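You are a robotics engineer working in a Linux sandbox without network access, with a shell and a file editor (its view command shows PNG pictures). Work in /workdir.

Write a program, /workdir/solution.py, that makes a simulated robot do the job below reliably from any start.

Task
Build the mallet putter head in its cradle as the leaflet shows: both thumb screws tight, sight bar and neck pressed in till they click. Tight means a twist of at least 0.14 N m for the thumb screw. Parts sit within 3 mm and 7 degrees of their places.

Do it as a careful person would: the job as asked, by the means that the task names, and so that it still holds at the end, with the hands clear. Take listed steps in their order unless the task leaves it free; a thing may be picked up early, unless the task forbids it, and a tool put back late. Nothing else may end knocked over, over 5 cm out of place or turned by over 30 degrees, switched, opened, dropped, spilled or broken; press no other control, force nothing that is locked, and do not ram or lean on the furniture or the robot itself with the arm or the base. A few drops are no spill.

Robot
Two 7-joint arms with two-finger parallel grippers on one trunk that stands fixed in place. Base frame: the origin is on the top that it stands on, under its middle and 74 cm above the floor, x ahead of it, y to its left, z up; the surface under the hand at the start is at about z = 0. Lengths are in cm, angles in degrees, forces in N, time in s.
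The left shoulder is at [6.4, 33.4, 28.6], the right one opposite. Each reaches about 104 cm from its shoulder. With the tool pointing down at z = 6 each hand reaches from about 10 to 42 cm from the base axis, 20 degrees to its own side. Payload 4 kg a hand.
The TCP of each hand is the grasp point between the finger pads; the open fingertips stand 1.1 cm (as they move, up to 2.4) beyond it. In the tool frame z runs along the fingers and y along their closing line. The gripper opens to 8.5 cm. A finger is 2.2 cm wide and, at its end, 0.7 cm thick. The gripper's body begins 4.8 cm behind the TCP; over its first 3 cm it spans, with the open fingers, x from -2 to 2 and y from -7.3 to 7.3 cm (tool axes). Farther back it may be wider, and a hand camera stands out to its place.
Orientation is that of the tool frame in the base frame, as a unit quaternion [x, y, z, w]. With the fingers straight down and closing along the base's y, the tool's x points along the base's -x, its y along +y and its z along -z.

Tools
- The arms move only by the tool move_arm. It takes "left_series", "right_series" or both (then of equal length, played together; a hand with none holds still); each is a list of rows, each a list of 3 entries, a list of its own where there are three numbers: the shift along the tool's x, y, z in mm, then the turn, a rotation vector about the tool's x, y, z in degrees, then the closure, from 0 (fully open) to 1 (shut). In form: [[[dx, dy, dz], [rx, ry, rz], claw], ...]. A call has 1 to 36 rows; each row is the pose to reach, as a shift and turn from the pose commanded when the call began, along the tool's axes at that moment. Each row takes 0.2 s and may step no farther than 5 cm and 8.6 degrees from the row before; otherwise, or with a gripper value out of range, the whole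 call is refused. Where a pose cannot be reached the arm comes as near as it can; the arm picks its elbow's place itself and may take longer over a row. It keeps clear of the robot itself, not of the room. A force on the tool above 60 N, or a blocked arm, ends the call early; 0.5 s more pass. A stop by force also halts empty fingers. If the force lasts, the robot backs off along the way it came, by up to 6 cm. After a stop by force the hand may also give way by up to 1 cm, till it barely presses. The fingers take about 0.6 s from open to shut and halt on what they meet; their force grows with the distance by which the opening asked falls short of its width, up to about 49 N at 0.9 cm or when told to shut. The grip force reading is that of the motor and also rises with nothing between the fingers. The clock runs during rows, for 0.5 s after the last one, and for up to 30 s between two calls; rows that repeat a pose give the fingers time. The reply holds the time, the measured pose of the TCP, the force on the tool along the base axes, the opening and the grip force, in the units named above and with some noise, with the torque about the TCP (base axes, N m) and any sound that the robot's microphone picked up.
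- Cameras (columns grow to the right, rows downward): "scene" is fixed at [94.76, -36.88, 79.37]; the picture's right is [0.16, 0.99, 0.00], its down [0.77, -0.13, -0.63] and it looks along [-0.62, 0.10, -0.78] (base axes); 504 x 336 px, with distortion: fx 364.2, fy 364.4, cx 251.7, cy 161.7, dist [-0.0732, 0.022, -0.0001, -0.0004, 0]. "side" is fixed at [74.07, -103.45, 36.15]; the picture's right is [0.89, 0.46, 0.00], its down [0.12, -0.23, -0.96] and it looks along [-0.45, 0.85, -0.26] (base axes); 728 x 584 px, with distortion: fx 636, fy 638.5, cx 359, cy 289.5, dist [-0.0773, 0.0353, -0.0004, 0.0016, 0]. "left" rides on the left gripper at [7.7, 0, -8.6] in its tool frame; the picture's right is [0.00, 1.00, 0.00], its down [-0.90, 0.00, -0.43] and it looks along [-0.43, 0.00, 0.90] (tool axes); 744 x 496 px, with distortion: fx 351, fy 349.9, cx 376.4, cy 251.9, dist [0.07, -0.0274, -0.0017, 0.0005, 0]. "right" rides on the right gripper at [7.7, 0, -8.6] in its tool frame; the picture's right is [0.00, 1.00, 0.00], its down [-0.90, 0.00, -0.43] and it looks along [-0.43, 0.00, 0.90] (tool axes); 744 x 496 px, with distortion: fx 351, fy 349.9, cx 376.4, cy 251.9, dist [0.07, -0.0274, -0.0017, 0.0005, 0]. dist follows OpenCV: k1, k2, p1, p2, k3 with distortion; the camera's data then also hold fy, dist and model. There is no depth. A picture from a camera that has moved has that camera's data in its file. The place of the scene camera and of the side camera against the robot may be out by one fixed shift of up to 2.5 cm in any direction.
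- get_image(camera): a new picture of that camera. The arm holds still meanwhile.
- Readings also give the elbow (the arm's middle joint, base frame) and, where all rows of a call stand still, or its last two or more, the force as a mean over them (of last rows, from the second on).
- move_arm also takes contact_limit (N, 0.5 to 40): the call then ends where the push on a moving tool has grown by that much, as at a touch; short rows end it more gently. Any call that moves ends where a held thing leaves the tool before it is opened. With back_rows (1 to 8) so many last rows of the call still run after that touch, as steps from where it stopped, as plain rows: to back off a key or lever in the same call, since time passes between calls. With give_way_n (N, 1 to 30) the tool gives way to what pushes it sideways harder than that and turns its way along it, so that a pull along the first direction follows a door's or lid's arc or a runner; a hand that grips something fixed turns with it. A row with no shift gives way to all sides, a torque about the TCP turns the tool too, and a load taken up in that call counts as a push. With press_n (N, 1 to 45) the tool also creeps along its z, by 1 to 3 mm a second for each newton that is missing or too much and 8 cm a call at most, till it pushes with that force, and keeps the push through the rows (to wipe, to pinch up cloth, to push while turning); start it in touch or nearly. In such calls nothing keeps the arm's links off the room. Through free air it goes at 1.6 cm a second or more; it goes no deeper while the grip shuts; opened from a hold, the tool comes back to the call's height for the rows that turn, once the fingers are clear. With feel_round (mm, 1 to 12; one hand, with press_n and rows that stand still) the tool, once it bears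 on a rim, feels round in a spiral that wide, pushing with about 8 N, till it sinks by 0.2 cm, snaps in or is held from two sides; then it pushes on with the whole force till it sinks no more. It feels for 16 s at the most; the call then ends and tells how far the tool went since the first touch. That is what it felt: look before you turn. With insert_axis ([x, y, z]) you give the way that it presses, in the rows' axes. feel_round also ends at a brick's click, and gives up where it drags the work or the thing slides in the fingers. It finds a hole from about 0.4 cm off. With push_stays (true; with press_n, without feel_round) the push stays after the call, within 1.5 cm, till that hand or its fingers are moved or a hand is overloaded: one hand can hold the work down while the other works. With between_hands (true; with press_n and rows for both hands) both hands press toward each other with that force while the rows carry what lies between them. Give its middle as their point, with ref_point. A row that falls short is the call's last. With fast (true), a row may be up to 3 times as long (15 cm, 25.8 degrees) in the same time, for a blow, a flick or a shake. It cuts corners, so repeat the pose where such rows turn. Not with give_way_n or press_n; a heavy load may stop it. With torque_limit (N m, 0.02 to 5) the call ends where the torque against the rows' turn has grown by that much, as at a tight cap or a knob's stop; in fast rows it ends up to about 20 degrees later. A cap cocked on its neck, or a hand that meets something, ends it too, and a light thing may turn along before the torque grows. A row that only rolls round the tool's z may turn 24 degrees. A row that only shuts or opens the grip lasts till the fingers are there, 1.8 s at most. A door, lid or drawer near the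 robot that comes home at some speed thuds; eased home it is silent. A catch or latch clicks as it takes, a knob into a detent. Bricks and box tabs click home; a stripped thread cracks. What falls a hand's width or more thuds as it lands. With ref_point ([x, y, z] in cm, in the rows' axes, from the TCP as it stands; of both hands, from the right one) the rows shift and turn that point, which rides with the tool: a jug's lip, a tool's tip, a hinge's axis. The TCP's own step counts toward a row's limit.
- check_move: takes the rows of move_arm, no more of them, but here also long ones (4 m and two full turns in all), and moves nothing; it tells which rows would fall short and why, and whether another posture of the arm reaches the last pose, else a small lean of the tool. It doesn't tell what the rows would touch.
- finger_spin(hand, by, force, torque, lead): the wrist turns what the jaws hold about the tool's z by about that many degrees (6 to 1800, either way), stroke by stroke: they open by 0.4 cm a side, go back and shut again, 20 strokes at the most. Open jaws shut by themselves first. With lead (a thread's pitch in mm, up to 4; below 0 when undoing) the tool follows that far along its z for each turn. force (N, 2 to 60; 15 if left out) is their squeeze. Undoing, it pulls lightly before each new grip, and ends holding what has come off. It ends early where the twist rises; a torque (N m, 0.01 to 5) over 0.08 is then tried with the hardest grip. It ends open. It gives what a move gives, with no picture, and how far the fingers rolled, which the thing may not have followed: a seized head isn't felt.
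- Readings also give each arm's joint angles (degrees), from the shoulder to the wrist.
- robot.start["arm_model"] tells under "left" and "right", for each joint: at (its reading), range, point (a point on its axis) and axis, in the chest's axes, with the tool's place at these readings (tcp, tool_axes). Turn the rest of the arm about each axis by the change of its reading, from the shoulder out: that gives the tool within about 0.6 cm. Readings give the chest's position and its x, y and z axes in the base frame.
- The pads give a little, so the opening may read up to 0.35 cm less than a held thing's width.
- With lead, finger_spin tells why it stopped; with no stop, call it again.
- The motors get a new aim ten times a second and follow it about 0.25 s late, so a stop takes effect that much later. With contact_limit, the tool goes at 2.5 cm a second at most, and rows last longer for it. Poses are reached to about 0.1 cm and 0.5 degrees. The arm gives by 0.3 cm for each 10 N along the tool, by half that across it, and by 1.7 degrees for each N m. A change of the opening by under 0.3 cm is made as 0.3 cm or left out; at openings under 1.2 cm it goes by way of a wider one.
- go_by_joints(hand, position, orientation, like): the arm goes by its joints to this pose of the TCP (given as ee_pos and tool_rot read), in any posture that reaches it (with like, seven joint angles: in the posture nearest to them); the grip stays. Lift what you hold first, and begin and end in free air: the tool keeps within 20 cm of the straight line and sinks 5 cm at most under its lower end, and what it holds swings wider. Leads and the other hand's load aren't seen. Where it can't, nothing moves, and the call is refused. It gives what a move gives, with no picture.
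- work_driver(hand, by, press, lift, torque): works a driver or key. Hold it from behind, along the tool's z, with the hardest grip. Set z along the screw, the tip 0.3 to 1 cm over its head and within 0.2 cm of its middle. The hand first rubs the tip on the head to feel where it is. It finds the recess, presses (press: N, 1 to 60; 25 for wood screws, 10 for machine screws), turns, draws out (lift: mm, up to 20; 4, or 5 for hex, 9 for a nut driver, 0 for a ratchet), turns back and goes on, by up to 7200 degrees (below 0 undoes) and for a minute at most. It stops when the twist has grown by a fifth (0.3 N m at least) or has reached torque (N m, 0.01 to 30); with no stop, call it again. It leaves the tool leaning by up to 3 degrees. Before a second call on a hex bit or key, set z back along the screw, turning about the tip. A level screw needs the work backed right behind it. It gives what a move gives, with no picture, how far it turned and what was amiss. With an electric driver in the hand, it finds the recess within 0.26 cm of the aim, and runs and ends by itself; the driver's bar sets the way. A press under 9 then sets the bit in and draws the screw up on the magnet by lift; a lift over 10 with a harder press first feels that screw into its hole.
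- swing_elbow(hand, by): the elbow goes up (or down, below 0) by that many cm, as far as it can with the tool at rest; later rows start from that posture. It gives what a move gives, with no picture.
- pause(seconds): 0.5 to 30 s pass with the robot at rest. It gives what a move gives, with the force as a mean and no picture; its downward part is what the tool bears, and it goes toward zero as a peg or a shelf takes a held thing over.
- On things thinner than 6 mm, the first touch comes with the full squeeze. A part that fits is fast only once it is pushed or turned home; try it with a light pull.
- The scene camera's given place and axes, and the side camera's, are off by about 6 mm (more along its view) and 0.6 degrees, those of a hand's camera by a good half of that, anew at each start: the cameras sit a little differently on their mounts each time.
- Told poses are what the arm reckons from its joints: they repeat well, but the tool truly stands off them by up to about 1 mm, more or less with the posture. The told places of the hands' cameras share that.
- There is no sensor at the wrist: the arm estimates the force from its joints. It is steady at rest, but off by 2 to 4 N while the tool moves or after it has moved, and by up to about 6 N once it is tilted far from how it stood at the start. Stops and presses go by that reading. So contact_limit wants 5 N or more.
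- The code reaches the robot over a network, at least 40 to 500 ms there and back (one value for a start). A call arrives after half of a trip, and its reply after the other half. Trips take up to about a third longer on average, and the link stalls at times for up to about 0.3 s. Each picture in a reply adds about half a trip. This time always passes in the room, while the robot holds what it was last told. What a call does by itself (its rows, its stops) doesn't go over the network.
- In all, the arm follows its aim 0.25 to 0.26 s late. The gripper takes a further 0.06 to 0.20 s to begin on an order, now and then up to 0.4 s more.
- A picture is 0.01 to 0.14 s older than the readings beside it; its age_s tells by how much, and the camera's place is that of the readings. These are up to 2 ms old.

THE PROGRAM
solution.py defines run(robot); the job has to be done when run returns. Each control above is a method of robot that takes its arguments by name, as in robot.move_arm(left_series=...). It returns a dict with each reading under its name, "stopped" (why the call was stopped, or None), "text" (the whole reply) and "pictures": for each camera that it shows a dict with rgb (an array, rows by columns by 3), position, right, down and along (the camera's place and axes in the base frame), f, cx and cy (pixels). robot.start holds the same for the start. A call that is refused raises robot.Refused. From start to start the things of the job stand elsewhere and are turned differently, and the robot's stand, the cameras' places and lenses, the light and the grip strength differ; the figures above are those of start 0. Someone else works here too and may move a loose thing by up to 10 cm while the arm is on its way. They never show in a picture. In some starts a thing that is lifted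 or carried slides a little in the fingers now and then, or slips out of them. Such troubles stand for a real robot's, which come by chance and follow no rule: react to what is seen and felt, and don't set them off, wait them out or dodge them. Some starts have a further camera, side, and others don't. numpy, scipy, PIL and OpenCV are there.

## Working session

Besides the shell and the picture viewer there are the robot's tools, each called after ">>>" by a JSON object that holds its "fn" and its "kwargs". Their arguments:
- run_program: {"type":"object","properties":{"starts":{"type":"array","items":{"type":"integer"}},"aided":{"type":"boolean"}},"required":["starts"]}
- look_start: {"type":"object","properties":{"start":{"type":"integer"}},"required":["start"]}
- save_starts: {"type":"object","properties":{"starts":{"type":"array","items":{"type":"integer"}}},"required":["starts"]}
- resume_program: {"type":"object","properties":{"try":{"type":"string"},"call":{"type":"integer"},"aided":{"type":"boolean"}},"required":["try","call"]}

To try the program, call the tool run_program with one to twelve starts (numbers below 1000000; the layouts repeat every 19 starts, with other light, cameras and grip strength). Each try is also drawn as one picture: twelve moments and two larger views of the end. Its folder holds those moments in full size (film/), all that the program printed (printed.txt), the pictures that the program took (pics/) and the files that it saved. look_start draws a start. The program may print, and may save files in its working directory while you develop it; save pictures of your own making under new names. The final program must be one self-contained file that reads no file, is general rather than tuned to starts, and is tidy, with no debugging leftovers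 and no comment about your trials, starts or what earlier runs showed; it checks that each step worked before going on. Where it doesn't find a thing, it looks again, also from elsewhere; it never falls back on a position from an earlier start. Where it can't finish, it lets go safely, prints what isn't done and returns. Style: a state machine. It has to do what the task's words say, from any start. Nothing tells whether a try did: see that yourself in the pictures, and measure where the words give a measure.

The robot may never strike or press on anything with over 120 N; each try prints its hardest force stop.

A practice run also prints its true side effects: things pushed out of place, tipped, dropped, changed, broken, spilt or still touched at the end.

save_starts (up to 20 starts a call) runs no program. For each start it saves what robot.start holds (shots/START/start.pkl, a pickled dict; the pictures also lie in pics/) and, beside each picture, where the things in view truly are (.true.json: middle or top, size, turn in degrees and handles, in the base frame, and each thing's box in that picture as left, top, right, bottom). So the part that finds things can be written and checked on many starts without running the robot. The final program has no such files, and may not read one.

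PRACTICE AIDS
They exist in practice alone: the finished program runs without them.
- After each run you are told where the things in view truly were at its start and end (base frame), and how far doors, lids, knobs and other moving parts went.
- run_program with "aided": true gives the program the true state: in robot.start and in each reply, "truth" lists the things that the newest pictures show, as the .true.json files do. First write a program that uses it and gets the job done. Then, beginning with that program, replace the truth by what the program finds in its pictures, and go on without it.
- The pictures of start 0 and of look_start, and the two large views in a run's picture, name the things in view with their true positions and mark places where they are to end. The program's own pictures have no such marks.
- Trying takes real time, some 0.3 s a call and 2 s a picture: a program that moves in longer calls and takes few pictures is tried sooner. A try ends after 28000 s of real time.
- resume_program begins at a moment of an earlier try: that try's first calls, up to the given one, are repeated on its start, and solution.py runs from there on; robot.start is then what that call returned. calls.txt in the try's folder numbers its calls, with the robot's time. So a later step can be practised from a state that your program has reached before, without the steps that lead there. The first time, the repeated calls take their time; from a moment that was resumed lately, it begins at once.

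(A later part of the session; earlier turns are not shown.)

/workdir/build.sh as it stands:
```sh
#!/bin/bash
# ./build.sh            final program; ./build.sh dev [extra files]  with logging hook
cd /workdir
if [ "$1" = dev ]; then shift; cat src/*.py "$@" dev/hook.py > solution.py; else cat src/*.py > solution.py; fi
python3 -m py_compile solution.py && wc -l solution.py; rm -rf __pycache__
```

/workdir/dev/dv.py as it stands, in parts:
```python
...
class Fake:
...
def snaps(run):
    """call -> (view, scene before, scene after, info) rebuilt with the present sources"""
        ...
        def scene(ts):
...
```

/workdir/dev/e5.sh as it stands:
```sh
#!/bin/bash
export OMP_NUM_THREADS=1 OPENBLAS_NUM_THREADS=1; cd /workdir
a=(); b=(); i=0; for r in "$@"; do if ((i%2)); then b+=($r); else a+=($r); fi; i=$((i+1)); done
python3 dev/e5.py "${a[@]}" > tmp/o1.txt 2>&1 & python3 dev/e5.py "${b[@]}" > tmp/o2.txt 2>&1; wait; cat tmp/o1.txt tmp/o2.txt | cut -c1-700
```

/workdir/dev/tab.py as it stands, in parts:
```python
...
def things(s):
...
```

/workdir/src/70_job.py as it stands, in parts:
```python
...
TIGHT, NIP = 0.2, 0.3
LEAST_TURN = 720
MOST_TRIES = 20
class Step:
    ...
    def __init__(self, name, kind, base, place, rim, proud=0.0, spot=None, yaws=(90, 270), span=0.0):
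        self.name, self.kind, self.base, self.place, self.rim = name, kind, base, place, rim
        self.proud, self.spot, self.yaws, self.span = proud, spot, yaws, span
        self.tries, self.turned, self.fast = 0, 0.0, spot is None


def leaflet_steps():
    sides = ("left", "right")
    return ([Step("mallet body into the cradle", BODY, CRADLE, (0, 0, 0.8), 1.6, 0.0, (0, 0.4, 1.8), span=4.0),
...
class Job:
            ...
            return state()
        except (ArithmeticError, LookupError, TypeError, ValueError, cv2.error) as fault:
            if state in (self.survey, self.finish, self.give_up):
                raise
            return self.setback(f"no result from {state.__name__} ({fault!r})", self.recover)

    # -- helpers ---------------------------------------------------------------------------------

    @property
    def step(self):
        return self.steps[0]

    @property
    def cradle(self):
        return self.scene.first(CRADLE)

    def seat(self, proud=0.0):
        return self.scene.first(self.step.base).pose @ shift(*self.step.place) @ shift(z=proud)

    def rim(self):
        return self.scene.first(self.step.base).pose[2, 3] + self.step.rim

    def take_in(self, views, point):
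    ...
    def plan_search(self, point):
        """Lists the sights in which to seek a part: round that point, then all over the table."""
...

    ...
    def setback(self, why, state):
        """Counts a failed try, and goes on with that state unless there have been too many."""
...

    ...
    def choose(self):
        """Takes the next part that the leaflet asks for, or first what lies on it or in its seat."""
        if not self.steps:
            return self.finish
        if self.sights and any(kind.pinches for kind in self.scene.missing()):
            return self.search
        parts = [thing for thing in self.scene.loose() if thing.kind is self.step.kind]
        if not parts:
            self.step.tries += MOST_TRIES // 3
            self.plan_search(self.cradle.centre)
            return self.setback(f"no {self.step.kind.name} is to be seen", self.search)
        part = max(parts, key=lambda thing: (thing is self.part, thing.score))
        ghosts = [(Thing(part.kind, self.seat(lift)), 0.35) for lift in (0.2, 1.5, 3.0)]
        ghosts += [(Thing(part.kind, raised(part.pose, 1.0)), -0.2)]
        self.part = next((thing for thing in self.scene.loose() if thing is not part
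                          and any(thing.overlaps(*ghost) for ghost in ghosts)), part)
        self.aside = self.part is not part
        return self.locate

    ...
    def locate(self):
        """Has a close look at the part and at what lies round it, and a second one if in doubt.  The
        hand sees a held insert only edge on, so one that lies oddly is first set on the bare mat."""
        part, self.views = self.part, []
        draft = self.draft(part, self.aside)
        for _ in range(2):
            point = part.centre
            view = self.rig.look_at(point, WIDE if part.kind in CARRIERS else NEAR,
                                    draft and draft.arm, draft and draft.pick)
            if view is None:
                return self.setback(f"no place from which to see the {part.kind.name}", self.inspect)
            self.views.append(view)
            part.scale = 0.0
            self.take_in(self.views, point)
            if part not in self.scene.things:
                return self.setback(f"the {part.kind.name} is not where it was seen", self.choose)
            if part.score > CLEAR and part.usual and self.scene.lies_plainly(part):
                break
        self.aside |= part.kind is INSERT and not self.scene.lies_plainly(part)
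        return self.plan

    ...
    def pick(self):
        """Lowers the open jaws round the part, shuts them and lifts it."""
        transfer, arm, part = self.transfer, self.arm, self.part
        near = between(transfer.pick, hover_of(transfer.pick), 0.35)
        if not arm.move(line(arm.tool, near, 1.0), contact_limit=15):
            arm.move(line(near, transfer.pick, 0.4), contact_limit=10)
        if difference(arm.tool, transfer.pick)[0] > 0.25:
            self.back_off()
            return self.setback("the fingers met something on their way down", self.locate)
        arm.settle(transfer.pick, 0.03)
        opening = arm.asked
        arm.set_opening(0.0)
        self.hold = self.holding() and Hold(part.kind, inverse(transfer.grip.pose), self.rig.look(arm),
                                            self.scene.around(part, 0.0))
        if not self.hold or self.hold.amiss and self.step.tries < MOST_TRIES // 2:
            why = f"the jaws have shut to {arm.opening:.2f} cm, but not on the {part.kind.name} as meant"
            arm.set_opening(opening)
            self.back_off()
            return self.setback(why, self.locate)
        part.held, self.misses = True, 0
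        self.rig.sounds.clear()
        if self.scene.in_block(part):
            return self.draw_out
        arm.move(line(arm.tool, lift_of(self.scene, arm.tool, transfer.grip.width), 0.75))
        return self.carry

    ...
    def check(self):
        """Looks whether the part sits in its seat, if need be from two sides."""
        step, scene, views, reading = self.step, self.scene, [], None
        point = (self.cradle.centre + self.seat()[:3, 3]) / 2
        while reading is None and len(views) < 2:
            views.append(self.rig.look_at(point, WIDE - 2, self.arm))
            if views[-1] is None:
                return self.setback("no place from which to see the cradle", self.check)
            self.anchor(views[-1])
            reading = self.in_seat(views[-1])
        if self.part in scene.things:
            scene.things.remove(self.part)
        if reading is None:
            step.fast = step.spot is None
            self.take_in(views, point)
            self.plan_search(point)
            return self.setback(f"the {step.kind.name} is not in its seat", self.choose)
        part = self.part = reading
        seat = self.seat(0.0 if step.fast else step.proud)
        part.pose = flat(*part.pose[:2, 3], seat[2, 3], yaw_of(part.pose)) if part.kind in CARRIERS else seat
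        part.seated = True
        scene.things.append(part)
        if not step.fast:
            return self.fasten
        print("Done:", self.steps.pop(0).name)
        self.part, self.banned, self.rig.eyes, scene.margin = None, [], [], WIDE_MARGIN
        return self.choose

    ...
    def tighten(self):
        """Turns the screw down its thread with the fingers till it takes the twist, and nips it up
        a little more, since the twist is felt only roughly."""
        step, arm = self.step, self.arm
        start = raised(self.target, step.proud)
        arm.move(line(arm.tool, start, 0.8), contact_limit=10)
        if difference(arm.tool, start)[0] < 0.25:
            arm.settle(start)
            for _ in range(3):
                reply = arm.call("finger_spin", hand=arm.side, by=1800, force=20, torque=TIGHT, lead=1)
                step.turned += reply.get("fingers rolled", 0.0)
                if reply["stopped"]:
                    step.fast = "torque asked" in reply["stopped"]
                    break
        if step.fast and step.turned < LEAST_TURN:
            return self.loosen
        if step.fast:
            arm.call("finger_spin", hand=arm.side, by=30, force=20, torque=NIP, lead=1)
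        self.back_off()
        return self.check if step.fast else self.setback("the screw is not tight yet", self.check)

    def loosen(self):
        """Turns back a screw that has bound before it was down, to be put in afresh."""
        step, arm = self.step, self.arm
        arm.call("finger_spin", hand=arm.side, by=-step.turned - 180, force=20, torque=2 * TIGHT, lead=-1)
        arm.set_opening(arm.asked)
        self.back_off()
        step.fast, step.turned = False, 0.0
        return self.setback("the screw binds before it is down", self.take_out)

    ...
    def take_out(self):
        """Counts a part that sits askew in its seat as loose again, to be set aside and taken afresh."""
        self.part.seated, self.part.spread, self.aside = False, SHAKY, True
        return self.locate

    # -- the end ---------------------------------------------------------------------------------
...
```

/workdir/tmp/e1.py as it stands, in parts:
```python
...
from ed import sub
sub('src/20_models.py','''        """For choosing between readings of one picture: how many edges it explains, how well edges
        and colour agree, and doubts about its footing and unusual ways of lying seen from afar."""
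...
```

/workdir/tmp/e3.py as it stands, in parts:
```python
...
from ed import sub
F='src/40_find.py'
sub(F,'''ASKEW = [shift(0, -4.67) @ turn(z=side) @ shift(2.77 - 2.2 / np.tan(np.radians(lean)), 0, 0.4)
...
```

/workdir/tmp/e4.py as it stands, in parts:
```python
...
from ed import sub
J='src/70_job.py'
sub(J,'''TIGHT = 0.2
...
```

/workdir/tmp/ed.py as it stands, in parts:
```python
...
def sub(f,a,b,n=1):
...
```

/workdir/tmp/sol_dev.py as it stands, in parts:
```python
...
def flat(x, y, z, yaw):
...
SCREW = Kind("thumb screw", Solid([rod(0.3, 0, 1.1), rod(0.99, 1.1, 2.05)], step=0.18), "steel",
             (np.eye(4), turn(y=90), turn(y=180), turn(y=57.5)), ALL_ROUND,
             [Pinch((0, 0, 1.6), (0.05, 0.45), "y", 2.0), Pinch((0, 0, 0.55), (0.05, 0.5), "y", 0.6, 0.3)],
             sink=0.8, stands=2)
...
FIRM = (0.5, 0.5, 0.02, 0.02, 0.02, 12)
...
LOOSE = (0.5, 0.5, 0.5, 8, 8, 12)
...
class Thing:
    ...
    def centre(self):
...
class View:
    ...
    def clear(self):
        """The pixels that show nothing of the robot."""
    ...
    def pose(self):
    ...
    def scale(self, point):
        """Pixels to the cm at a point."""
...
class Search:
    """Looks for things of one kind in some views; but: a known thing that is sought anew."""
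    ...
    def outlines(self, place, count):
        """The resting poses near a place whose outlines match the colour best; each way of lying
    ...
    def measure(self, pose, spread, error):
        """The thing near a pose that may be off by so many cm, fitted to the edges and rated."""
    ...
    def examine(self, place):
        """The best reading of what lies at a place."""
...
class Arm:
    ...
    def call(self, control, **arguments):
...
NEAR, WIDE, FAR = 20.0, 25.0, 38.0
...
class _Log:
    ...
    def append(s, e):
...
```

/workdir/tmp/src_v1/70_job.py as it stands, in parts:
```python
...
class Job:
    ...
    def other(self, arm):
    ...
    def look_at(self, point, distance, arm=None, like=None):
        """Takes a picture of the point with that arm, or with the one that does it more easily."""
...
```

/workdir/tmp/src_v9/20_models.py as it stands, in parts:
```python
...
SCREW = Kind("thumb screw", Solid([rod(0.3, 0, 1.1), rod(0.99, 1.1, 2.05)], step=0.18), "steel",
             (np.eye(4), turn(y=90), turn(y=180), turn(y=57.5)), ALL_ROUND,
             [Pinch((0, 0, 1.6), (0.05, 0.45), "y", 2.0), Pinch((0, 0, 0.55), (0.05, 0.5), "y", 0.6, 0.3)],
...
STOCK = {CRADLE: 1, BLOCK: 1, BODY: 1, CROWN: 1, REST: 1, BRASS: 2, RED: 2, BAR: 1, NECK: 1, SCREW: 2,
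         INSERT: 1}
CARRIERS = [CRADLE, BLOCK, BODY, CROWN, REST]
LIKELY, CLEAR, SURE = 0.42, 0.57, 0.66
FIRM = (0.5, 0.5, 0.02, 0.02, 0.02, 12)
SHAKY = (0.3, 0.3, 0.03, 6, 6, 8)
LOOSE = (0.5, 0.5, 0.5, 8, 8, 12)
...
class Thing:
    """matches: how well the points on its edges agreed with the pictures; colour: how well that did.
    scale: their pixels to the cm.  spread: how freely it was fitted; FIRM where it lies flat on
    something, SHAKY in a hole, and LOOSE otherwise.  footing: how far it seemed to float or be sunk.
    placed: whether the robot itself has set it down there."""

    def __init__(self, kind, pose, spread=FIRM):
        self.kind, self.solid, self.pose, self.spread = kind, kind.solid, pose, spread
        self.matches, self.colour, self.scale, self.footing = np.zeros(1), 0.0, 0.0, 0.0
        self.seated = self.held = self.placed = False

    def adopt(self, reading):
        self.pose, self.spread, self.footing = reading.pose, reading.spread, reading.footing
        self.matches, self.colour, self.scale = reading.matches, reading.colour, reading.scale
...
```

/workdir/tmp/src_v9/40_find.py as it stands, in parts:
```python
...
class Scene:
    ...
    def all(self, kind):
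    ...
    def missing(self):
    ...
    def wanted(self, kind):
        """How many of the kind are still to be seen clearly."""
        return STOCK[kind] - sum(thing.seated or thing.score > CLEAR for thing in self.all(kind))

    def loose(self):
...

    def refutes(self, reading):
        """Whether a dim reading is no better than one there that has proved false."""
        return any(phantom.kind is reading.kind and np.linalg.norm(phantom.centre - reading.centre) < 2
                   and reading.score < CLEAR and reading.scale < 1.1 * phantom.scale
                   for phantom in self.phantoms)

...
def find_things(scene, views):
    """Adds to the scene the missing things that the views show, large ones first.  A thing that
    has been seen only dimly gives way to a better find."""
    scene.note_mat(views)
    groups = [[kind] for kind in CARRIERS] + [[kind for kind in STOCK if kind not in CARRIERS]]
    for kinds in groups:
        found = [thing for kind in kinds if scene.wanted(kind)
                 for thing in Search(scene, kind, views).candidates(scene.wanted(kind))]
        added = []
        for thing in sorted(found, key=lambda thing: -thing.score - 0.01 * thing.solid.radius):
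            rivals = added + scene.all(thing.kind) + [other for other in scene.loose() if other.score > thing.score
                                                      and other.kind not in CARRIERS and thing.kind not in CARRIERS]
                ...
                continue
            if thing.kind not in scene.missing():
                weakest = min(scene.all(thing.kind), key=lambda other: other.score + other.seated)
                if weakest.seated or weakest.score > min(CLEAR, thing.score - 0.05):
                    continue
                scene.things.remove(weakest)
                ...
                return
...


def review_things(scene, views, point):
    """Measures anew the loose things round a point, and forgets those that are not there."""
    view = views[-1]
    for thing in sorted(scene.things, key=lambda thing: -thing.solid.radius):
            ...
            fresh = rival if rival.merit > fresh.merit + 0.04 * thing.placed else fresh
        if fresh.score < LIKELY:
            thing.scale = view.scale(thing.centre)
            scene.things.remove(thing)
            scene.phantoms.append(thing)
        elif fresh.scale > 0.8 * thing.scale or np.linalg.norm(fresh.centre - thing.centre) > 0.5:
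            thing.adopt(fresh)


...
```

View /workdir/tmp/x.png

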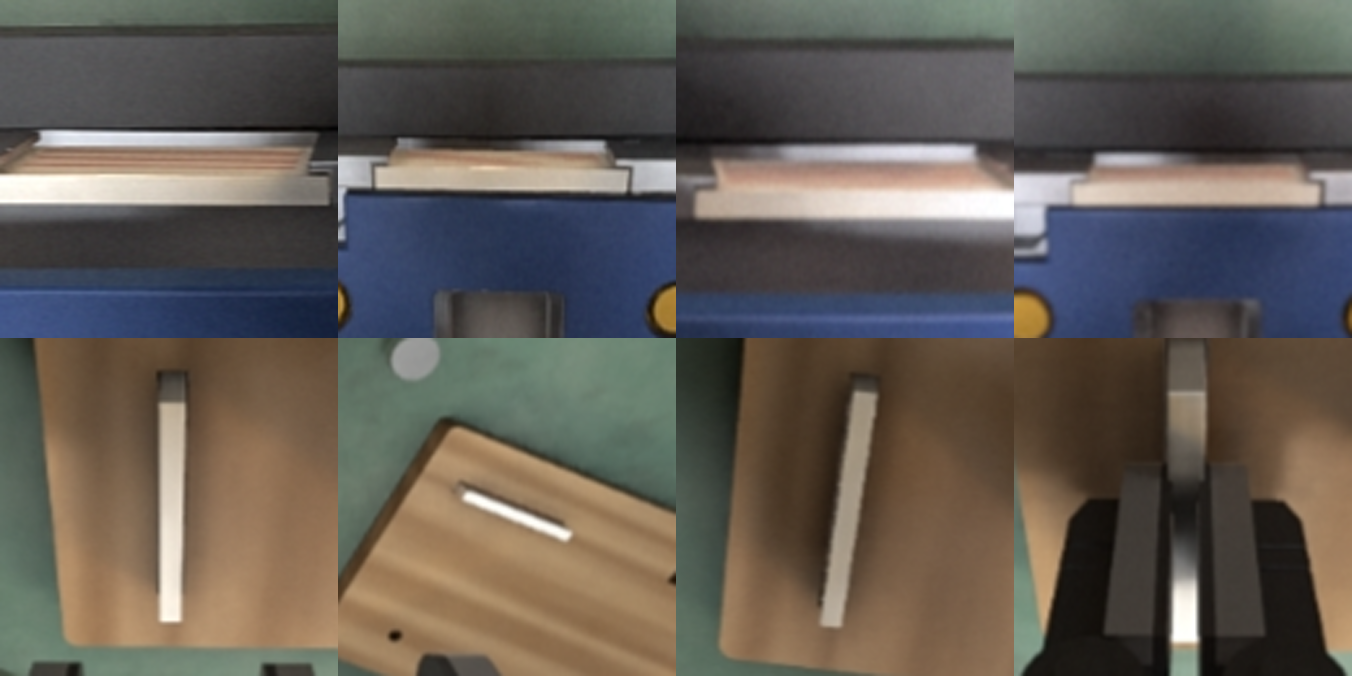

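```bash
cd /workdir && cat dev/v1.py | head -30; python3 dev/v1.py 032_start111:555:31.3,-15.7,4.5:70 032_start111:565:31.3,-15.7,4:70 032_start111:568:31.3,-15.7,4:70 032_start111:580:31.3,-15.7,4:70; sed -n 569,577p runs/032_start111/calls.txt; grep "#57[0-8] " runs/032_start111/trace.txt | cut -c1-200
```

```text
"""python3 dev/v1.py RUN:call ... -> tmp/x.png: pictures with the hidden mask dimmed (RUN:call:x,y,z:half zooms)"""
import sys; sys.path.insert(0,'/workdir/dev')
from dv import *
ims=[]; cache={}
for a in sys.argv[1:]:
    run,call,*rest=a.split(':')
    if run not in cache: cache[run]={v.call:v for v in replay_views(run)}
    v=cache[run][int(call)]
    if rest:
        h=int(rest[1]) if len(rest)>1 else 60
        im=overlay(v,[],[float(x) for x in rest[0].split(',')],h,180/h)
    else:
        im=v.rgb.copy(); im[~v.clear]=im[~v.clear]//2+np.array([60,0,0],np.uint8); cv2.putText(im,v.name,(2,12),0,.42,(255,255,0))
    ims.append(im)
save('tmp/x.png',ims,2 if ims[0].shape[1]>400 else 4)
569 1003.2 s move_arm
570 1004.2 s move_arm
571 1005.1 s move_arm
572 1006.1 s move_arm
573 1068.8 s finger_spin
574 1139.1 s finger_spin
575 1209.4 s finger_spin
576 1210.9 s move_arm
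577 1211.3 s check_move
   #573 finger_spin {'hand': 'right', 'by': 1800, 'force': 20, 'torque': 0.2, 'lead': 1} z6.06 F [1.6, 0.9, 0.8] o 2.95  fingers rolled: 960.0 strokes: 6
   #574 finger_spin {'hand': 'right', 'by': 1800, 'force': 20, 'torque': 0.2, 'lead': 1} z6.04 F [0.4, 1.1, 0.7] o 2.95  fingers rolled: 900.0 strokes: 6
   #575 finger_spin {'hand': 'right', 'by': 1800, 'force': 20, 'torque': 0.2, 'lead': 1} z6.23 F [1.4, 0.6, 0.5] o 2.95  fingers rolled: 900.0 strokes: 6
```

View /workdir/tmp/x.png

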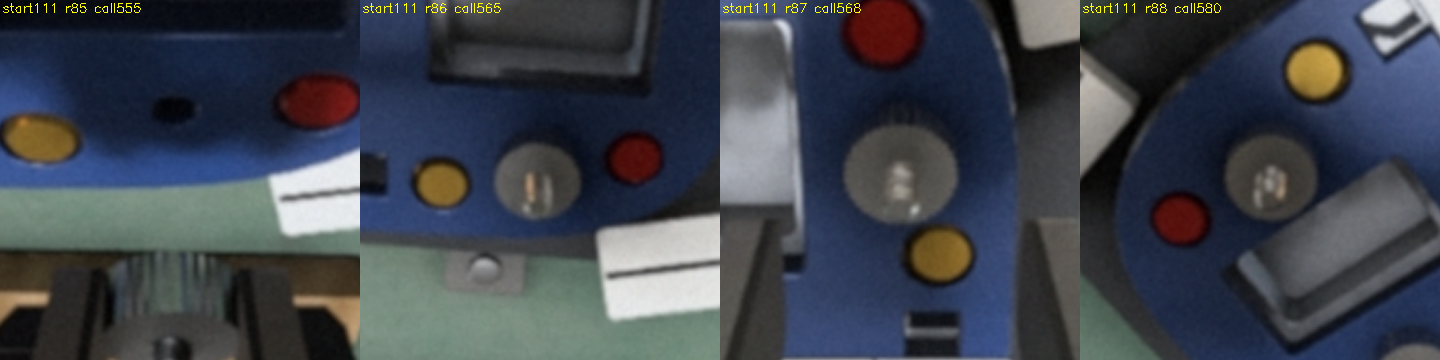

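```bash
cd /workdir && cat > tmp/e5.py <<'EOF'
import sys; sys.path.insert(0,'tmp')
from ed import sub
J='src/70_job.py'; F='src/40_find.py'; M='src/20_models.py'
sub(J,'LEAST_TURN = 720','LEAST_TURN, MOST_TURN = 720, 1600')
sub(J,'''            for _ in range(3):
                reply = arm.call("finger_spin", hand=arm.side, by=1800, force=20, torque=TIGHT, lead=1)
                step.turned += reply.get("fingers rolled", 0.0)
                if reply["stopped"]:
                    step.fast = "torque asked" in reply["stopped"]
                    break
''','''            for _ in range(3):
                reply = arm.call("finger_spin", hand=arm.side, by=1800, force=20, torque=TIGHT, lead=1)
                step.turned += reply.get("fingers rolled", 0.0)
                step.fast = "torque asked" in (reply["stopped"] or "")
                if reply["stopped"] or step.turned > MOST_TURN:
                    break
''')
sub(J,'''        return self.check if step.fast else self.setback("the screw is not tight yet", self.check)
''','''        if step.fast:
            return self.check
        return self.setback("the screw is not tight", self.take_out if step.turned > MOST_TURN else self.check)
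''')
sub(J,'''        step.fast, step.turned = False, 0.0
        return self.setback("the screw binds''','''        return self.setback("the screw binds''')
sub(J,'''        self.tries, self.turned, self.fast = 0, 0.0, spot is None
''','''        self.tries, self.turned, self.fast = 0, 0.0, spot is None

    def start_over(self):
        self.turned, self.fast = 0.0, self.spot is None
''')
sub(J,'''            step.fast = step.spot is None
''','''            step.start_over()
''')
sub(J,'''        self.part.seated, self.part.spread, self.aside = False, SHAKY, True
''','''        self.part.seated, self.part.spread, self.aside = False, SHAKY, True
        self.step.start_over()
''')
# doubts
sub(M,'LIKELY, CLEAR, SURE = 0.42, 0.57, 0.66\n','LIKELY, CLEAR, SURE = 0.42, 0.57, 0.66\nPATIENCE = 4\n')
sub(M,'''    placed: whether the robot itself has set it down there."""
''','''    placed: whether the robot itself has set it down there.  visits: how often the robot has gone
    for it without getting hold of it."""
''')
sub(M,'''        self.seated = self.held = self.placed = False
''','''        self.seated = self.held = self.placed = False
        self.visits = 0
''')
sub(M,'''    @property
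    def usual(self):''','''    @property
    def credit(self):
        """How far to believe in it: less than its score if seen from afar, or often gone for in vain."""
        return 1.0 if self.seated else self.score - 0.09 * (self.scale < 10) - 0.25 * (self.visits >= PATIENCE)

    @property
    def usual(self):''')
sub(F,'''        return STOCK[kind] - sum(thing.seated or thing.score > CLEAR for thing in self.all(kind))
''','''        return STOCK[kind] - sum(thing.credit > CLEAR for thing in self.all(kind))

    def lacks_parts(self):
        """Whether a part is missing, or is in doubt."""
        return (any(kind.pinches for kind in self.missing())
                or any(thing.visits >= PATIENCE and thing.credit < CLEAR for thing in self.loose()))
''')
sub(F,'and reading.score < CLEAR and reading.scale','and reading.credit < CLEAR and reading.scale')
sub(F,'''                weakest = min(scene.all(thing.kind), key=lambda other: other.score + other.seated)
                if weakest.seated or weakest.score > min(CLEAR, thing.score - 0.05):
''','''                weakest = min(scene.all(thing.kind), key=lambda other: other.credit)
                if weakest.credit > min(CLEAR, thing.credit - 0.05):
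''')
sub(F,'''    """Measures anew the loose things round a point, and forgets those that are not there."""
''','''    """Measures anew the loose things round a point, and forgets the parts that are not there.
    A stand may be hidden by what lies on it, so it is only doubted."""
''')
sub(F,'''        if fresh.score < LIKELY:
            thing.scale = view.scale(thing.centre)
            scene.things.remove(thing)
            scene.phantoms.append(thing)
''','''        if fresh.score < LIKELY and thing.kind.pinches:
            scene.forget(thing, view.scale(thing.centre))
        elif fresh.score < LIKELY:
            thing.colour, thing.scale = 0.4, 0.0
''')
sub(F,'''    def refutes(self, reading):''','''    def forget(self, thing, scale):
        """Gives up a thing as false, along with dim readings there of up to that scale."""
        thing.scale = scale
        self.things.remove(thing)
        self.phantoms.append(thing)

    def refutes(self, reading):''')
sub(J,'''        if self.sights and any(kind.pinches for kind in self.scene.missing()):
''','''        if self.sights and self.scene.lacks_parts():
''')
sub(J,'''            self.step.tries += MOST_TRIES // 3
''','''            self.step.tries += MOST_TRIES // 3
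            self.scene.phantoms.clear()
''')
sub(J,'''key=lambda thing: (thing is self.part, thing.score))''','''key=lambda thing: (-(thing.visits // PATIENCE), thing is self.part, thing.credit))''')
sub(J,'''        part, self.views = self.part, []
        draft = self.draft(part, self.aside)
        for _ in range(2):
            point = part.centre
            view = self.rig.look_at(point, WIDE if part.kind in CARRIERS else NEAR,
                                    draft and draft.arm, draft and draft.pick)
            if view is None:
                return self.setback(f"no place from which to see the {part.kind.name}", self.inspect)
''','''        part, self.views = self.part, []
        part.visits += 1
        if part.visits % PATIENCE == 0:
            self.plan_search(self.cradle.centre)
            return self.choose
        draft = self.draft(part, self.aside)
        for _ in range(2):
            point = part.centre
            view = (self.rig.look_at(point, WIDE if part.kind in CARRIERS else NEAR,
                                     draft and draft.arm, draft and draft.pick) or self.rig.look_at(point, FAR))
            if view is None:
                self.scene.forget(part, 10.0)
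                self.plan_search(self.cradle.centre)
                return self.setback(f"no place from which to see the {part.kind.name}", self.choose)
''')
EOF
python3 tmp/e5.py && ./build.sh dev && time bash dev/e5.sh 009_start23 010_start23 010_start30 011_start27 012_start22 012_start24 012_start26 013_start38 013_start40 013_start45 013_start47 013_start49 013_start50 | grep "^bad\|Error" | cut -c1-100; ls dev
```

```text
2727 solution.py
bad 10 of 199 B e0.83 c0.95 s0.89/0.87 I e0.88 c0.87 s0.85/0.71 Wb e0.70 c0.86 s0.75/0.59 S e0.86 c0
bad 17 of 221 B e0.85 c0.94 s0.90/0.86 I e0.94 c0.90 s0.84/0.80 Wb e0.67 c0.88 s0.75/0.64 S e0.81 c0
c1.py
c2.py
c3.py
col.py
d1.py
d1.sh
d2.py
d3.py
dv.py
e1.py
e2.py
e3.py
e4.py
e5.py
e5.sh
f0.py
f1.py
f2.py
f3.py
g1.py
h.sh
h1.py
h2.py
h3.py
hook.py
kin0.py
m2.py
m3.py
m4.py
m5.py
m6.py
m7.py
m8.py
m_all.py
m_body.py
mem.py
mkresume.py
mont.py
n0.py
n1.py
n2.py
ov.py
p1.py
p2.py
p3.py
p4.py
p5.py
pk2png.py
q1.py
q2.py
r1.py
r2.py
r3.py
r4.py
rect.py
rp.py
s1.py
slide.py
snap.py
stress.py
stress2.py
sv.py
t1.py
t2.py
tab.py
tr.sh
v1.py
x2.py
x3.py
x4.py
x5.py
x6.py
xlib.py
real	2m14.505s
user	4m17.748s
sys	0m2.455s
```

```bash
cd /workdir && python3 - <<'EOF'
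import sys; sys.path.insert(0,'tmp')
from ed import sub
sub('src/70_job.py','        part.held, self.misses = True, 0\n','        part.held, part.visits, self.misses = True, 0, 0\n')
EOF
awk '/Done: left thumb/,/is not in its seat/' runs/032_start111/trace.txt | grep "pic$" | head -8 | tr '\n' ' '; c=$(awk '/Done: left thumb/,/is not in its seat/' runs/032_start111/trace.txt | grep "pic$" | head -6 | sed 's/ *#//; s/ pic//'); a=""; for k in $c; do a="$a 032_start111:$k:42.8,-7,1:60"; done; python3 dev/v1.py $a
```

```text
   #523 pic    #529 pic    #535 pic    #540 pic    #546 pic    #550 pic    #555 pic    #565 pic 
```

View /workdir/tmp/x.png

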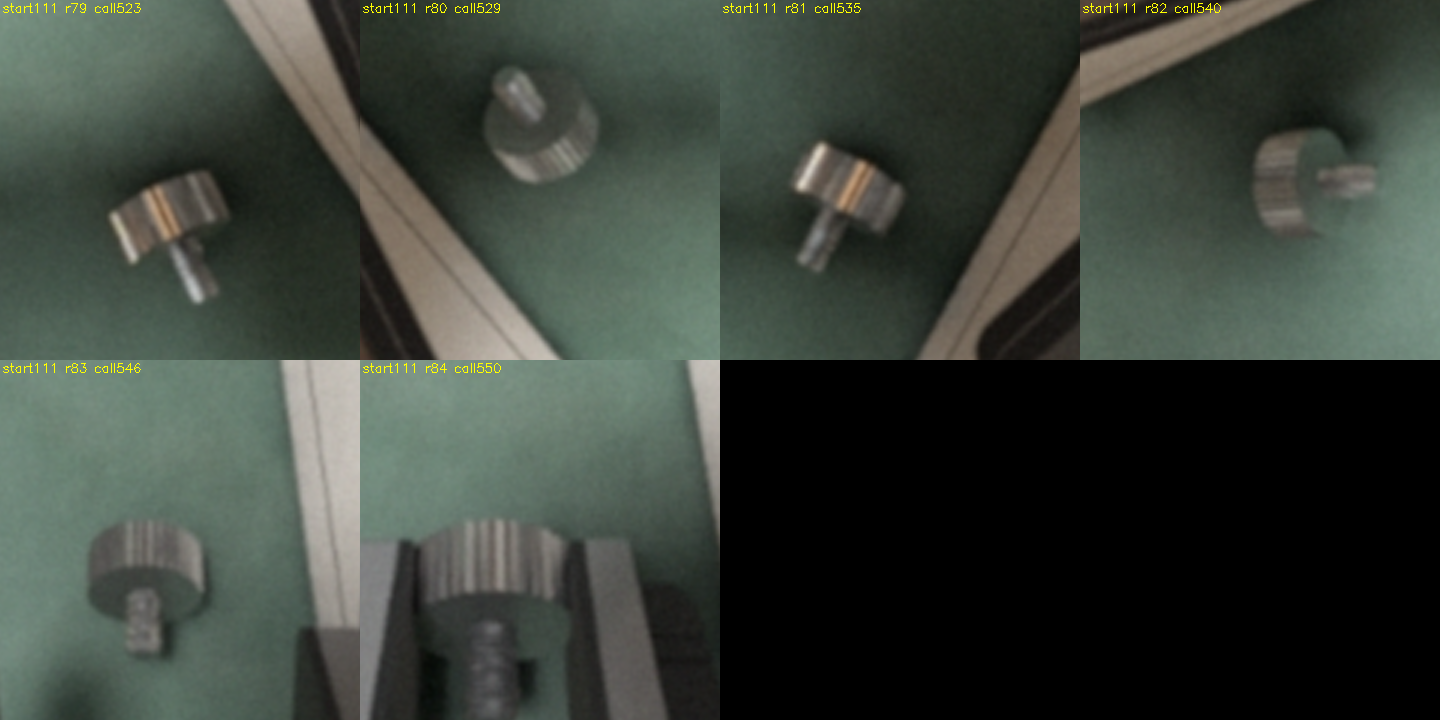

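```bash
cd /workdir && export OMP_NUM_THREADS=1 OPENBLAS_NUM_THREADS=1; cat dev/snap.py; cat dev/e5.py | head -50
```

```text
"""python3 dev/snap.py RUN: replays and stores every view with the scene as known at the next robot call (tmp/snap_RUN.pk, plain data)"""
import sys; sys.path.insert(0,'/workdir/dev')
from rp import *
def plain(t,G): return dict(kind=t.kind.name,pose=t.pose.copy(),seated=t.seated,held=t.held,matches=t.matches,colour=t.colour,scale=t.scale,loose=t.spread is G['LOOSE'])
for run in sys.argv[1:]:
    G={}; d=glob.glob(f'/workdir/runs/{run}*/')[0]; exec(compile(open(d+'solution.py').read(),d+'solution.py','exec'),G); G['print']=lambda *a:None
    log=loadlog(run); out={}
    class R2(Replay):
        def __getattr__(s,name):
            f=Replay.__getattr__(s,name)
            def g(**kw):
                if s.i in out and 'after' not in out[s.i]: out[s.i]['after']=[plain(t,G) for t in job.scene.things]; out[s.i]['error']=out[s.i].pop('lens').error.copy()
                return f(**kw)
            return g
    rb=R2(log,10**6); job=G['Job'](G['Spy'](rb)); look=G['Arm'].look
    def spylook(s,other):
        v=look(s,other); f=sys._getframe(1); names=[]
        while f: names.append(f.f_code.co_name); f=f.f_back
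        out[rb.i]=dict(side=s.side,state=[n for n in names[:names.index('_jobrun')] if n not in('f','advance')][-1],step=job.steps[0].name if job.steps else '',lens=v.lens,mount=v.lens.mount,reading=v.reading,opening=v.opening,blinds=v.blinds,
            before=[plain(t,G) for t in job.scene.things],part=job.scene.things.index(job.part) if job.part in job.scene.things else None,held=job.hold.pose.copy() if job.hold else None,mat=job.scene.mat.astype(np.float16),table=np.packbits(job.scene.table))
        return v
    G['Arm'].look=spylook
    try: job.run()
    except (End,cv2.error): pass
    pickle.dump({k:v for k,v in out.items() if 'after' in v},open(f'/workdir/tmp/snap_{run}.pk','wb')); print(run,len(out),'views; replayed to',rb.i,'of',len(log))
"""perception regression on aided snapshots: python3 dev/e5.py RUN.. ; prints problems and score ranges"""
import sys; sys.path.insert(0,'/workdir/dev')
from dv import *
from tab import sh
import collections
ST=collections.defaultdict(list); bad=0; N=0
for run in sys.argv[1:]:
    S,get=snaps(run); out=[]
    for c,s in S.items():
        if s['state'] not in('locate','inspect','search'): continue
        v,sc,_=get(c); T=[u for u in v.truth or [] if 'centre' in u]
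        if not T: continue
        point=v.on_plane([v.middle+(0,-20)],1)[0]; before=list(sc.things)
        if s['part'] is not None and s['state']=='locate': sc.things[s['part']].scale=0
        review_things(sc,[v],point); find_things(sc,[v])
        def near(t):
            c_=[u for u in T if u['name']==t.kind.name]
            u=min(c_,key=lambda u:np.linalg.norm(t.centre-u['centre'])) if c_ else None
            return u,(np.linalg.norm(t.centre-u['centre']) if u else 99)
        for t in before:
            if t not in sc.things and near(t)[1]<1: out.append('#%d LOST %s%s'%(c,sh[t.kind.name],'(refound)' if any(np.linalg.norm(o.centre-t.centre)<1.5 for o in sc.all(t.kind)) else ''))
        for t in sc.things:
            if t.seated or t.kind is LEAFLET: continue
            u,d=near(t); close=np.linalg.norm(t.centre-point)<9 and v.shows(v.project(t.centre))
            if t not in before and d>1.5: out.append('#%d FALSE %s %.2f/%.2f s%d'%(c,sh[t.kind.name],t.edges,t.colour,t.scale))
            elif close and t.kind.pinches:
                N+=1
                if d>.35 or abs(tilt_of(t.pose)-u['tilt'])>8: out.append('#%d %s d%.1f t%d/%s %.2f/%.2f'%(c,sh[t.kind.name],d,tilt_of(t.pose),u and u['tilt'],t.edges,t.colour))
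                else: ST[sh[t.kind.name]].append((t.edges,t.colour,t.score))
    bad+=len(out); print(run,' | '.join(out),flush=True)
print('bad',bad,'of',N,' '.join('%s e%.2f c%.2f s%.2f/%.2f'%(k,*np.median(a,0),np.min(a,0)[2]) for k,a in ST.items()))
```

```bash
cd /workdir && export OMP_NUM_THREADS=1 OPENBLAS_NUM_THREADS=1; time python3 dev/snap.py 032_start111; cat > tmp/t2.py <<'EOF'
import sys; sys.path.insert(0,'/workdir/dev')
from dv import *
S,get=snaps('032_start111')
def sh(t): return '[%.1f %.1f %.1f] ax(%.1f %.1f %.1f) n%d %.2f/%.2f f%.2f m%.3f %s'%(*t.centre,*t.pose[:3,2],len(t.matches),t.edges,t.colour,t.footing,t.merit,'L' if t.spread is LOOSE else '')
for calls in ((523,),(523,529),(535,),(535,540)):
    vs=[get(c)[0] for c in calls]; sc=get(calls[-1])[1]; part=sc.things[S[calls[-1]]['part']]
    se=Search(sc,SCREW,vs,part); print(calls,part.centre.round(1))
    for p in se.outlines(part.centre[:2],9): print('   ',sh(se.measure(p,FIRM,0.38)))
    print('  ex',sh(se.examine(part.centre[:2])))
    al=[se.measure(flat(x,y,0,yaw)@SCREW.rests[1],FIRM,0.38) for yaw in range(140,220,20) for x in (43.3,43.8) for y in(-7.3,-6.9)]
    print('  true',sh(max(al,key=lambda t:t.merit)))
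EOF
python3 tmp/t2.py
```

```text
032_start111 127 views; replayed to 847 of 848
(523,) [42.9 -8.4  0.8]
    [43.2 -8.5 1.0] ax(-0.6 0.8 -0.0) n75 0.58/0.61 f0.00 m1.108 
    [42.6 -7.7 0.8] ax(0.5 -0.7 0.5) n77 0.56/0.44 f0.00 m1.021 
    [42.9 -7.8 1.0] ax(0.0 0.0 1.0) n60 0.40/0.45 f0.00 m0.825 
    [42.8 -8.0 1.0] ax(0.0 0.0 -1.0) n90 0.28/0.43 f0.00 m0.760 
    [43.1 -8.1 0.8] ax(-0.8 0.4 0.5) n68 0.28/0.52 f0.00 m0.698 
    [42.8 -8.1 1.0] ax(1.0 0.1 -0.0) n76 0.30/0.45 f0.00 m0.746 
    [42.6 -8.3 0.8] ax(0.8 0.3 0.5) n71 0.43/0.52 f0.00 m0.911 
  ex [43.2 -8.5 1.0] ax(-0.6 0.8 -0.0) n75 0.58/0.61 f0.00 m1.110 
  true [43.6 -6.8 1.0] ax(-0.9 -0.4 0.0) n77 0.27/0.34 f0.00 m0.628 
(523, 529) [43.2 -8.5  1. ]
    [42.6 -7.6 0.8] ax(0.5 -0.7 0.5) n138 0.60/0.65 f0.00 m1.353 
    [43.1 -8.2 1.0] ax(-0.5 0.8 0.0) n161 0.35/0.67 f0.00 m1.178 
    [42.4 -8.0 0.8] ax(0.8 0.1 0.5) n144 0.33/0.63 f0.00 m1.089 
    [42.9 -8.3 1.0] ax(-0.0 -0.0 1.0) n120 0.41/0.52 f0.00 m1.112 
    [42.8 -7.7 1.0] ax(-0.0 -0.0 -1.0) n180 0.34/0.49 f0.00 m1.122 
    [43.1 -8.0 0.8] ax(-0.8 0.3 0.5) n143 0.25/0.60 f0.00 m0.957 
    [43.0 -7.4 1.0] ax(-0.3 -1.0 -0.0) n163 0.37/0.58 f0.00 m1.164 
    [42.9 -7.5 0.8] ax(-0.1 -0.8 0.5) n139 0.35/0.62 f0.00 m1.096 
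    [42.7 -7.5 1.0] ax(0.4 -0.9 -0.0) n163 0.30/0.56 f0.00 m1.063 
  ex [42.6 -7.6 0.8] ax(0.5 -0.7 0.5) n141 0.65/0.66 f0.02 m1.359 L
  true [43.8 -7.3 1.0] ax(-0.9 -0.3 0.0) n148 0.20/0.35 f0.00 m0.718 
(535,) [42.6 -7.6  0.8]
    [43.4 -8.5 1.0] ax(-0.7 0.8 -0.0) n76 0.56/0.65 f0.00 m1.108 
    [42.6 -7.7 0.8] ax(0.5 -0.7 0.5) n78 0.45/0.47 f0.00 m0.939 
    [42.8 -7.9 1.0] ax(-0.0 -0.0 1.0) n60 0.42/0.46 f0.00 m0.841 
    [43.1 -8.5 0.8] ax(-0.4 0.7 0.5) n65 0.41/0.55 f0.00 m0.879 
    [43.1 -8.1 1.0] ax(0.0 0.0 -1.0) n90 0.40/0.48 f0.00 m0.941 
    [43.1 -8.0 1.0] ax(-0.4 -0.9 0.0) n74 0.35/0.46 f0.00 m0.802 
    [43.2 -7.7 0.8] ax(-0.5 -0.7 0.5) n71 0.33/0.54 f0.00 m0.800 
  ex [43.4 -8.5 1.0] ax(-0.7 0.8 -0.0) n76 0.56/0.64 f0.00 m1.107 
  true [43.7 -7.5 1.0] ax(-0.7 0.7 -0.0) n76 0.27/0.23 f0.00 m0.530 
(535, 540) [43.4 -8.5  1. ]
    [42.6 -7.7 0.8] ax(0.5 -0.7 0.5) n149 0.46/0.51 f0.01 m1.202 
    [42.9 -8.2 1.0] ax(-0.4 0.9 -0.0) n157 0.28/0.57 f0.00 m1.024 
    [42.9 -8.4 0.8] ax(-0.2 0.8 0.5) n142 0.34/0.61 f0.00 m1.095 
    [42.9 -8.0 1.0] ax(0.0 0.0 -1.0) n181 0.33/0.39 f0.00 m1.044 
    [43.0 -8.0 1.0] ax(0.0 -0.0 1.0) n119 0.32/0.42 f0.00 m0.942 
    [42.4 -8.0 1.0] ax(1.0 -0.0 -0.0) n161 0.27/0.52 f0.00 m0.987 
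    [43.1 -7.5 0.8] ax(-0.3 -0.8 0.5) n148 0.27/0.52 f0.00 m0.971 
    [42.3 -7.4 1.0] ax(0.7 -0.8 0.0) n165 0.23/0.50 f0.00 m0.914 
    [42.5 -7.9 0.8] ax(0.8 -0.2 0.5) n141 0.28/0.48 f0.00 m0.935 
  ex [42.6 -7.6 0.8] ax(0.5 -0.7 0.5) n148 0.50/0.54 f0.01 m1.210 L
  true [43.3 -7.4 1.0] ax(-0.9 -0.3 0.0) n164 0.20/0.35 f0.00 m0.763 
real	5m22.377s
user	5m18.443s
sys	0m4.103s
```

```bash
cd /workdir && export OMP_NUM_THREADS=1 OPENBLAS_NUM_THREADS=1; sed -i 's/(np.eye(4), turn(y=90), turn(y=180), turn(y=57.5)), ALL_ROUND/(np.eye(4), turn(y=90), turn(y=180), turn(y=57.5), turn(y=119)), ALL_ROUND/' src/20_models.py && ./build.sh dev && python3 tmp/t2.py | grep "ex\|^("; bash dev/e5.sh 009_start23 010_start23 010_start30 011_start27 012_start22 012_start24 012_start26 013_start38 013_start40 013_start45 013_start47 013_start49 013_start50 | cut -c1-260
```

```text
2727 solution.py
(523,) [42.9 -8.4  0.8]
  ex [43.2 -8.4 1.4] ax(-0.5 0.7 -0.5) n88 0.71/0.66 f0.00 m1.276 
(523, 529) [43.2 -8.5  1. ]
  ex [43.2 -8.4 1.4] ax(-0.5 0.7 -0.5) n174 0.71/0.77 f0.00 m1.556 
(535,) [42.6 -7.6  0.8]
  ex [43.2 -8.4 1.4] ax(-0.5 0.7 -0.5) n87 0.64/0.70 f0.00 m1.239 
(535, 540) [43.4 -8.5  1. ]
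  ex [43.2 -8.4 1.4] ax(-0.5 0.7 -0.5) n175 0.59/0.69 f0.00 m1.440 
009_start23 
010_start30 #98 Wb d0.5 t0/0 0.62/0.65
012_start22 #407 Sb d0.1 t19/28 0.92/0.87
012_start26 #214 FALSE I 0.82/0.60 s8 | #218 FALSE I 0.64/0.47 s12 | #233 FALSE I 0.77/0.40 s14 | #249 FALSE I 0.52/0.45 s14 | #261 FALSE I 0.73/0.67 s13 | #269 I d24.4 t0/27 0.91/0.56
013_start40 
013_start47 #116 I d1.3 t0/90 0.48/0.75 | #135 FALSE I 0.51/0.40 s7
013_start50 
bad 10 of 199 B e0.83 c0.95 s0.89/0.87 I e0.88 c0.87 s0.85/0.71 Wb e0.70 c0.86 s0.75/0.59 S e0.86 c0.83 s0.86/0.62 Sb e0.89 c0.88 s0.88/0.74 Wr e0.72 c0.90 s0.80/0.69 C e0.74 c0.89 s0.81/0.77 N e0.67 c0.91 s0.76/0.71
010_start23 #103 Wb d6.7 t179/0 0.62/0.49 | #107 Wb d6.7 t179/0 0.66/0.45 | #111 Wb d6.8 t179/0 0.66/0.41 | #115 Wb d6.8 t179/0 0.67/0.44 | #119 Wb d6.8 t179/0 0.64/0.45 | #123 Wb d6.7 t179/0 0.65/0.43 | #127 Wb d6.7 t179/0 0.66/0.44 | #131 Wb d6.7 t179/0 0.66
011_start27 #14 FALSE Sb 0.43/0.59 s12 | #19 FALSE S 0.59/0.35 s16 | #30 FALSE S 0.39/0.53 s17
012_start24 
013_start38 
013_start45 #51 LOST Wb
013_start49 
bad 18 of 221 B e0.85 c0.94 s0.90/0.86 I e0.94 c0.90 s0.84/0.80 Wb e0.67 c0.88 s0.75/0.64 S e0.81 c0.78 s0.79/0.66 N e0.67 c0.84 s0.75/0.54 Wr e0.70 c0.90 s0.80/0.66 Sb e0.91 c0.87 s0.89/0.83 C e0.80 c0.94 s0.86/0.77
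```

```bash
cd /workdir && ls && ls src && wc -l src/*.py solution.py && ls runs | tail -12 && cat build.sh
```

```text
build.sh
dev
pics
runs
shots
solution.py
src
start0
tmp
00_head.py
10_geometry.py
15_hand.py
20_models.py
30_view.py
40_find.py
50_arm.py
55_scene.py
60_plan.py
65_rig.py
70_job.py
    19 src/00_head.py
   220 src/10_geometry.py
    71 src/15_hand.py
   223 src/20_models.py
   304 src/30_view.py
   497 src/40_find.py
   217 src/50_arm.py
    63 src/55_scene.py
   333 src/60_plan.py
   101 src/65_rig.py
   571 src/70_job.py
  2727 solution.py
  5346 total
029_start110
030_start110
031_start110
032_start111
032_start112
032_start113
032_start114
032_start115
032_start116
032_start117
032_start118
032_start119
#!/bin/bash
# ./build.sh            final program; ./build.sh dev [extra files]  with logging hook
cd /workdir
if [ "$1" = dev ]; then shift; cat src/*.py "$@" dev/hook.py > solution.py; else cat src/*.py > solution.py; fi
python3 -m py_compile solution.py && wc -l solution.py; rm -rf __pycache__
```

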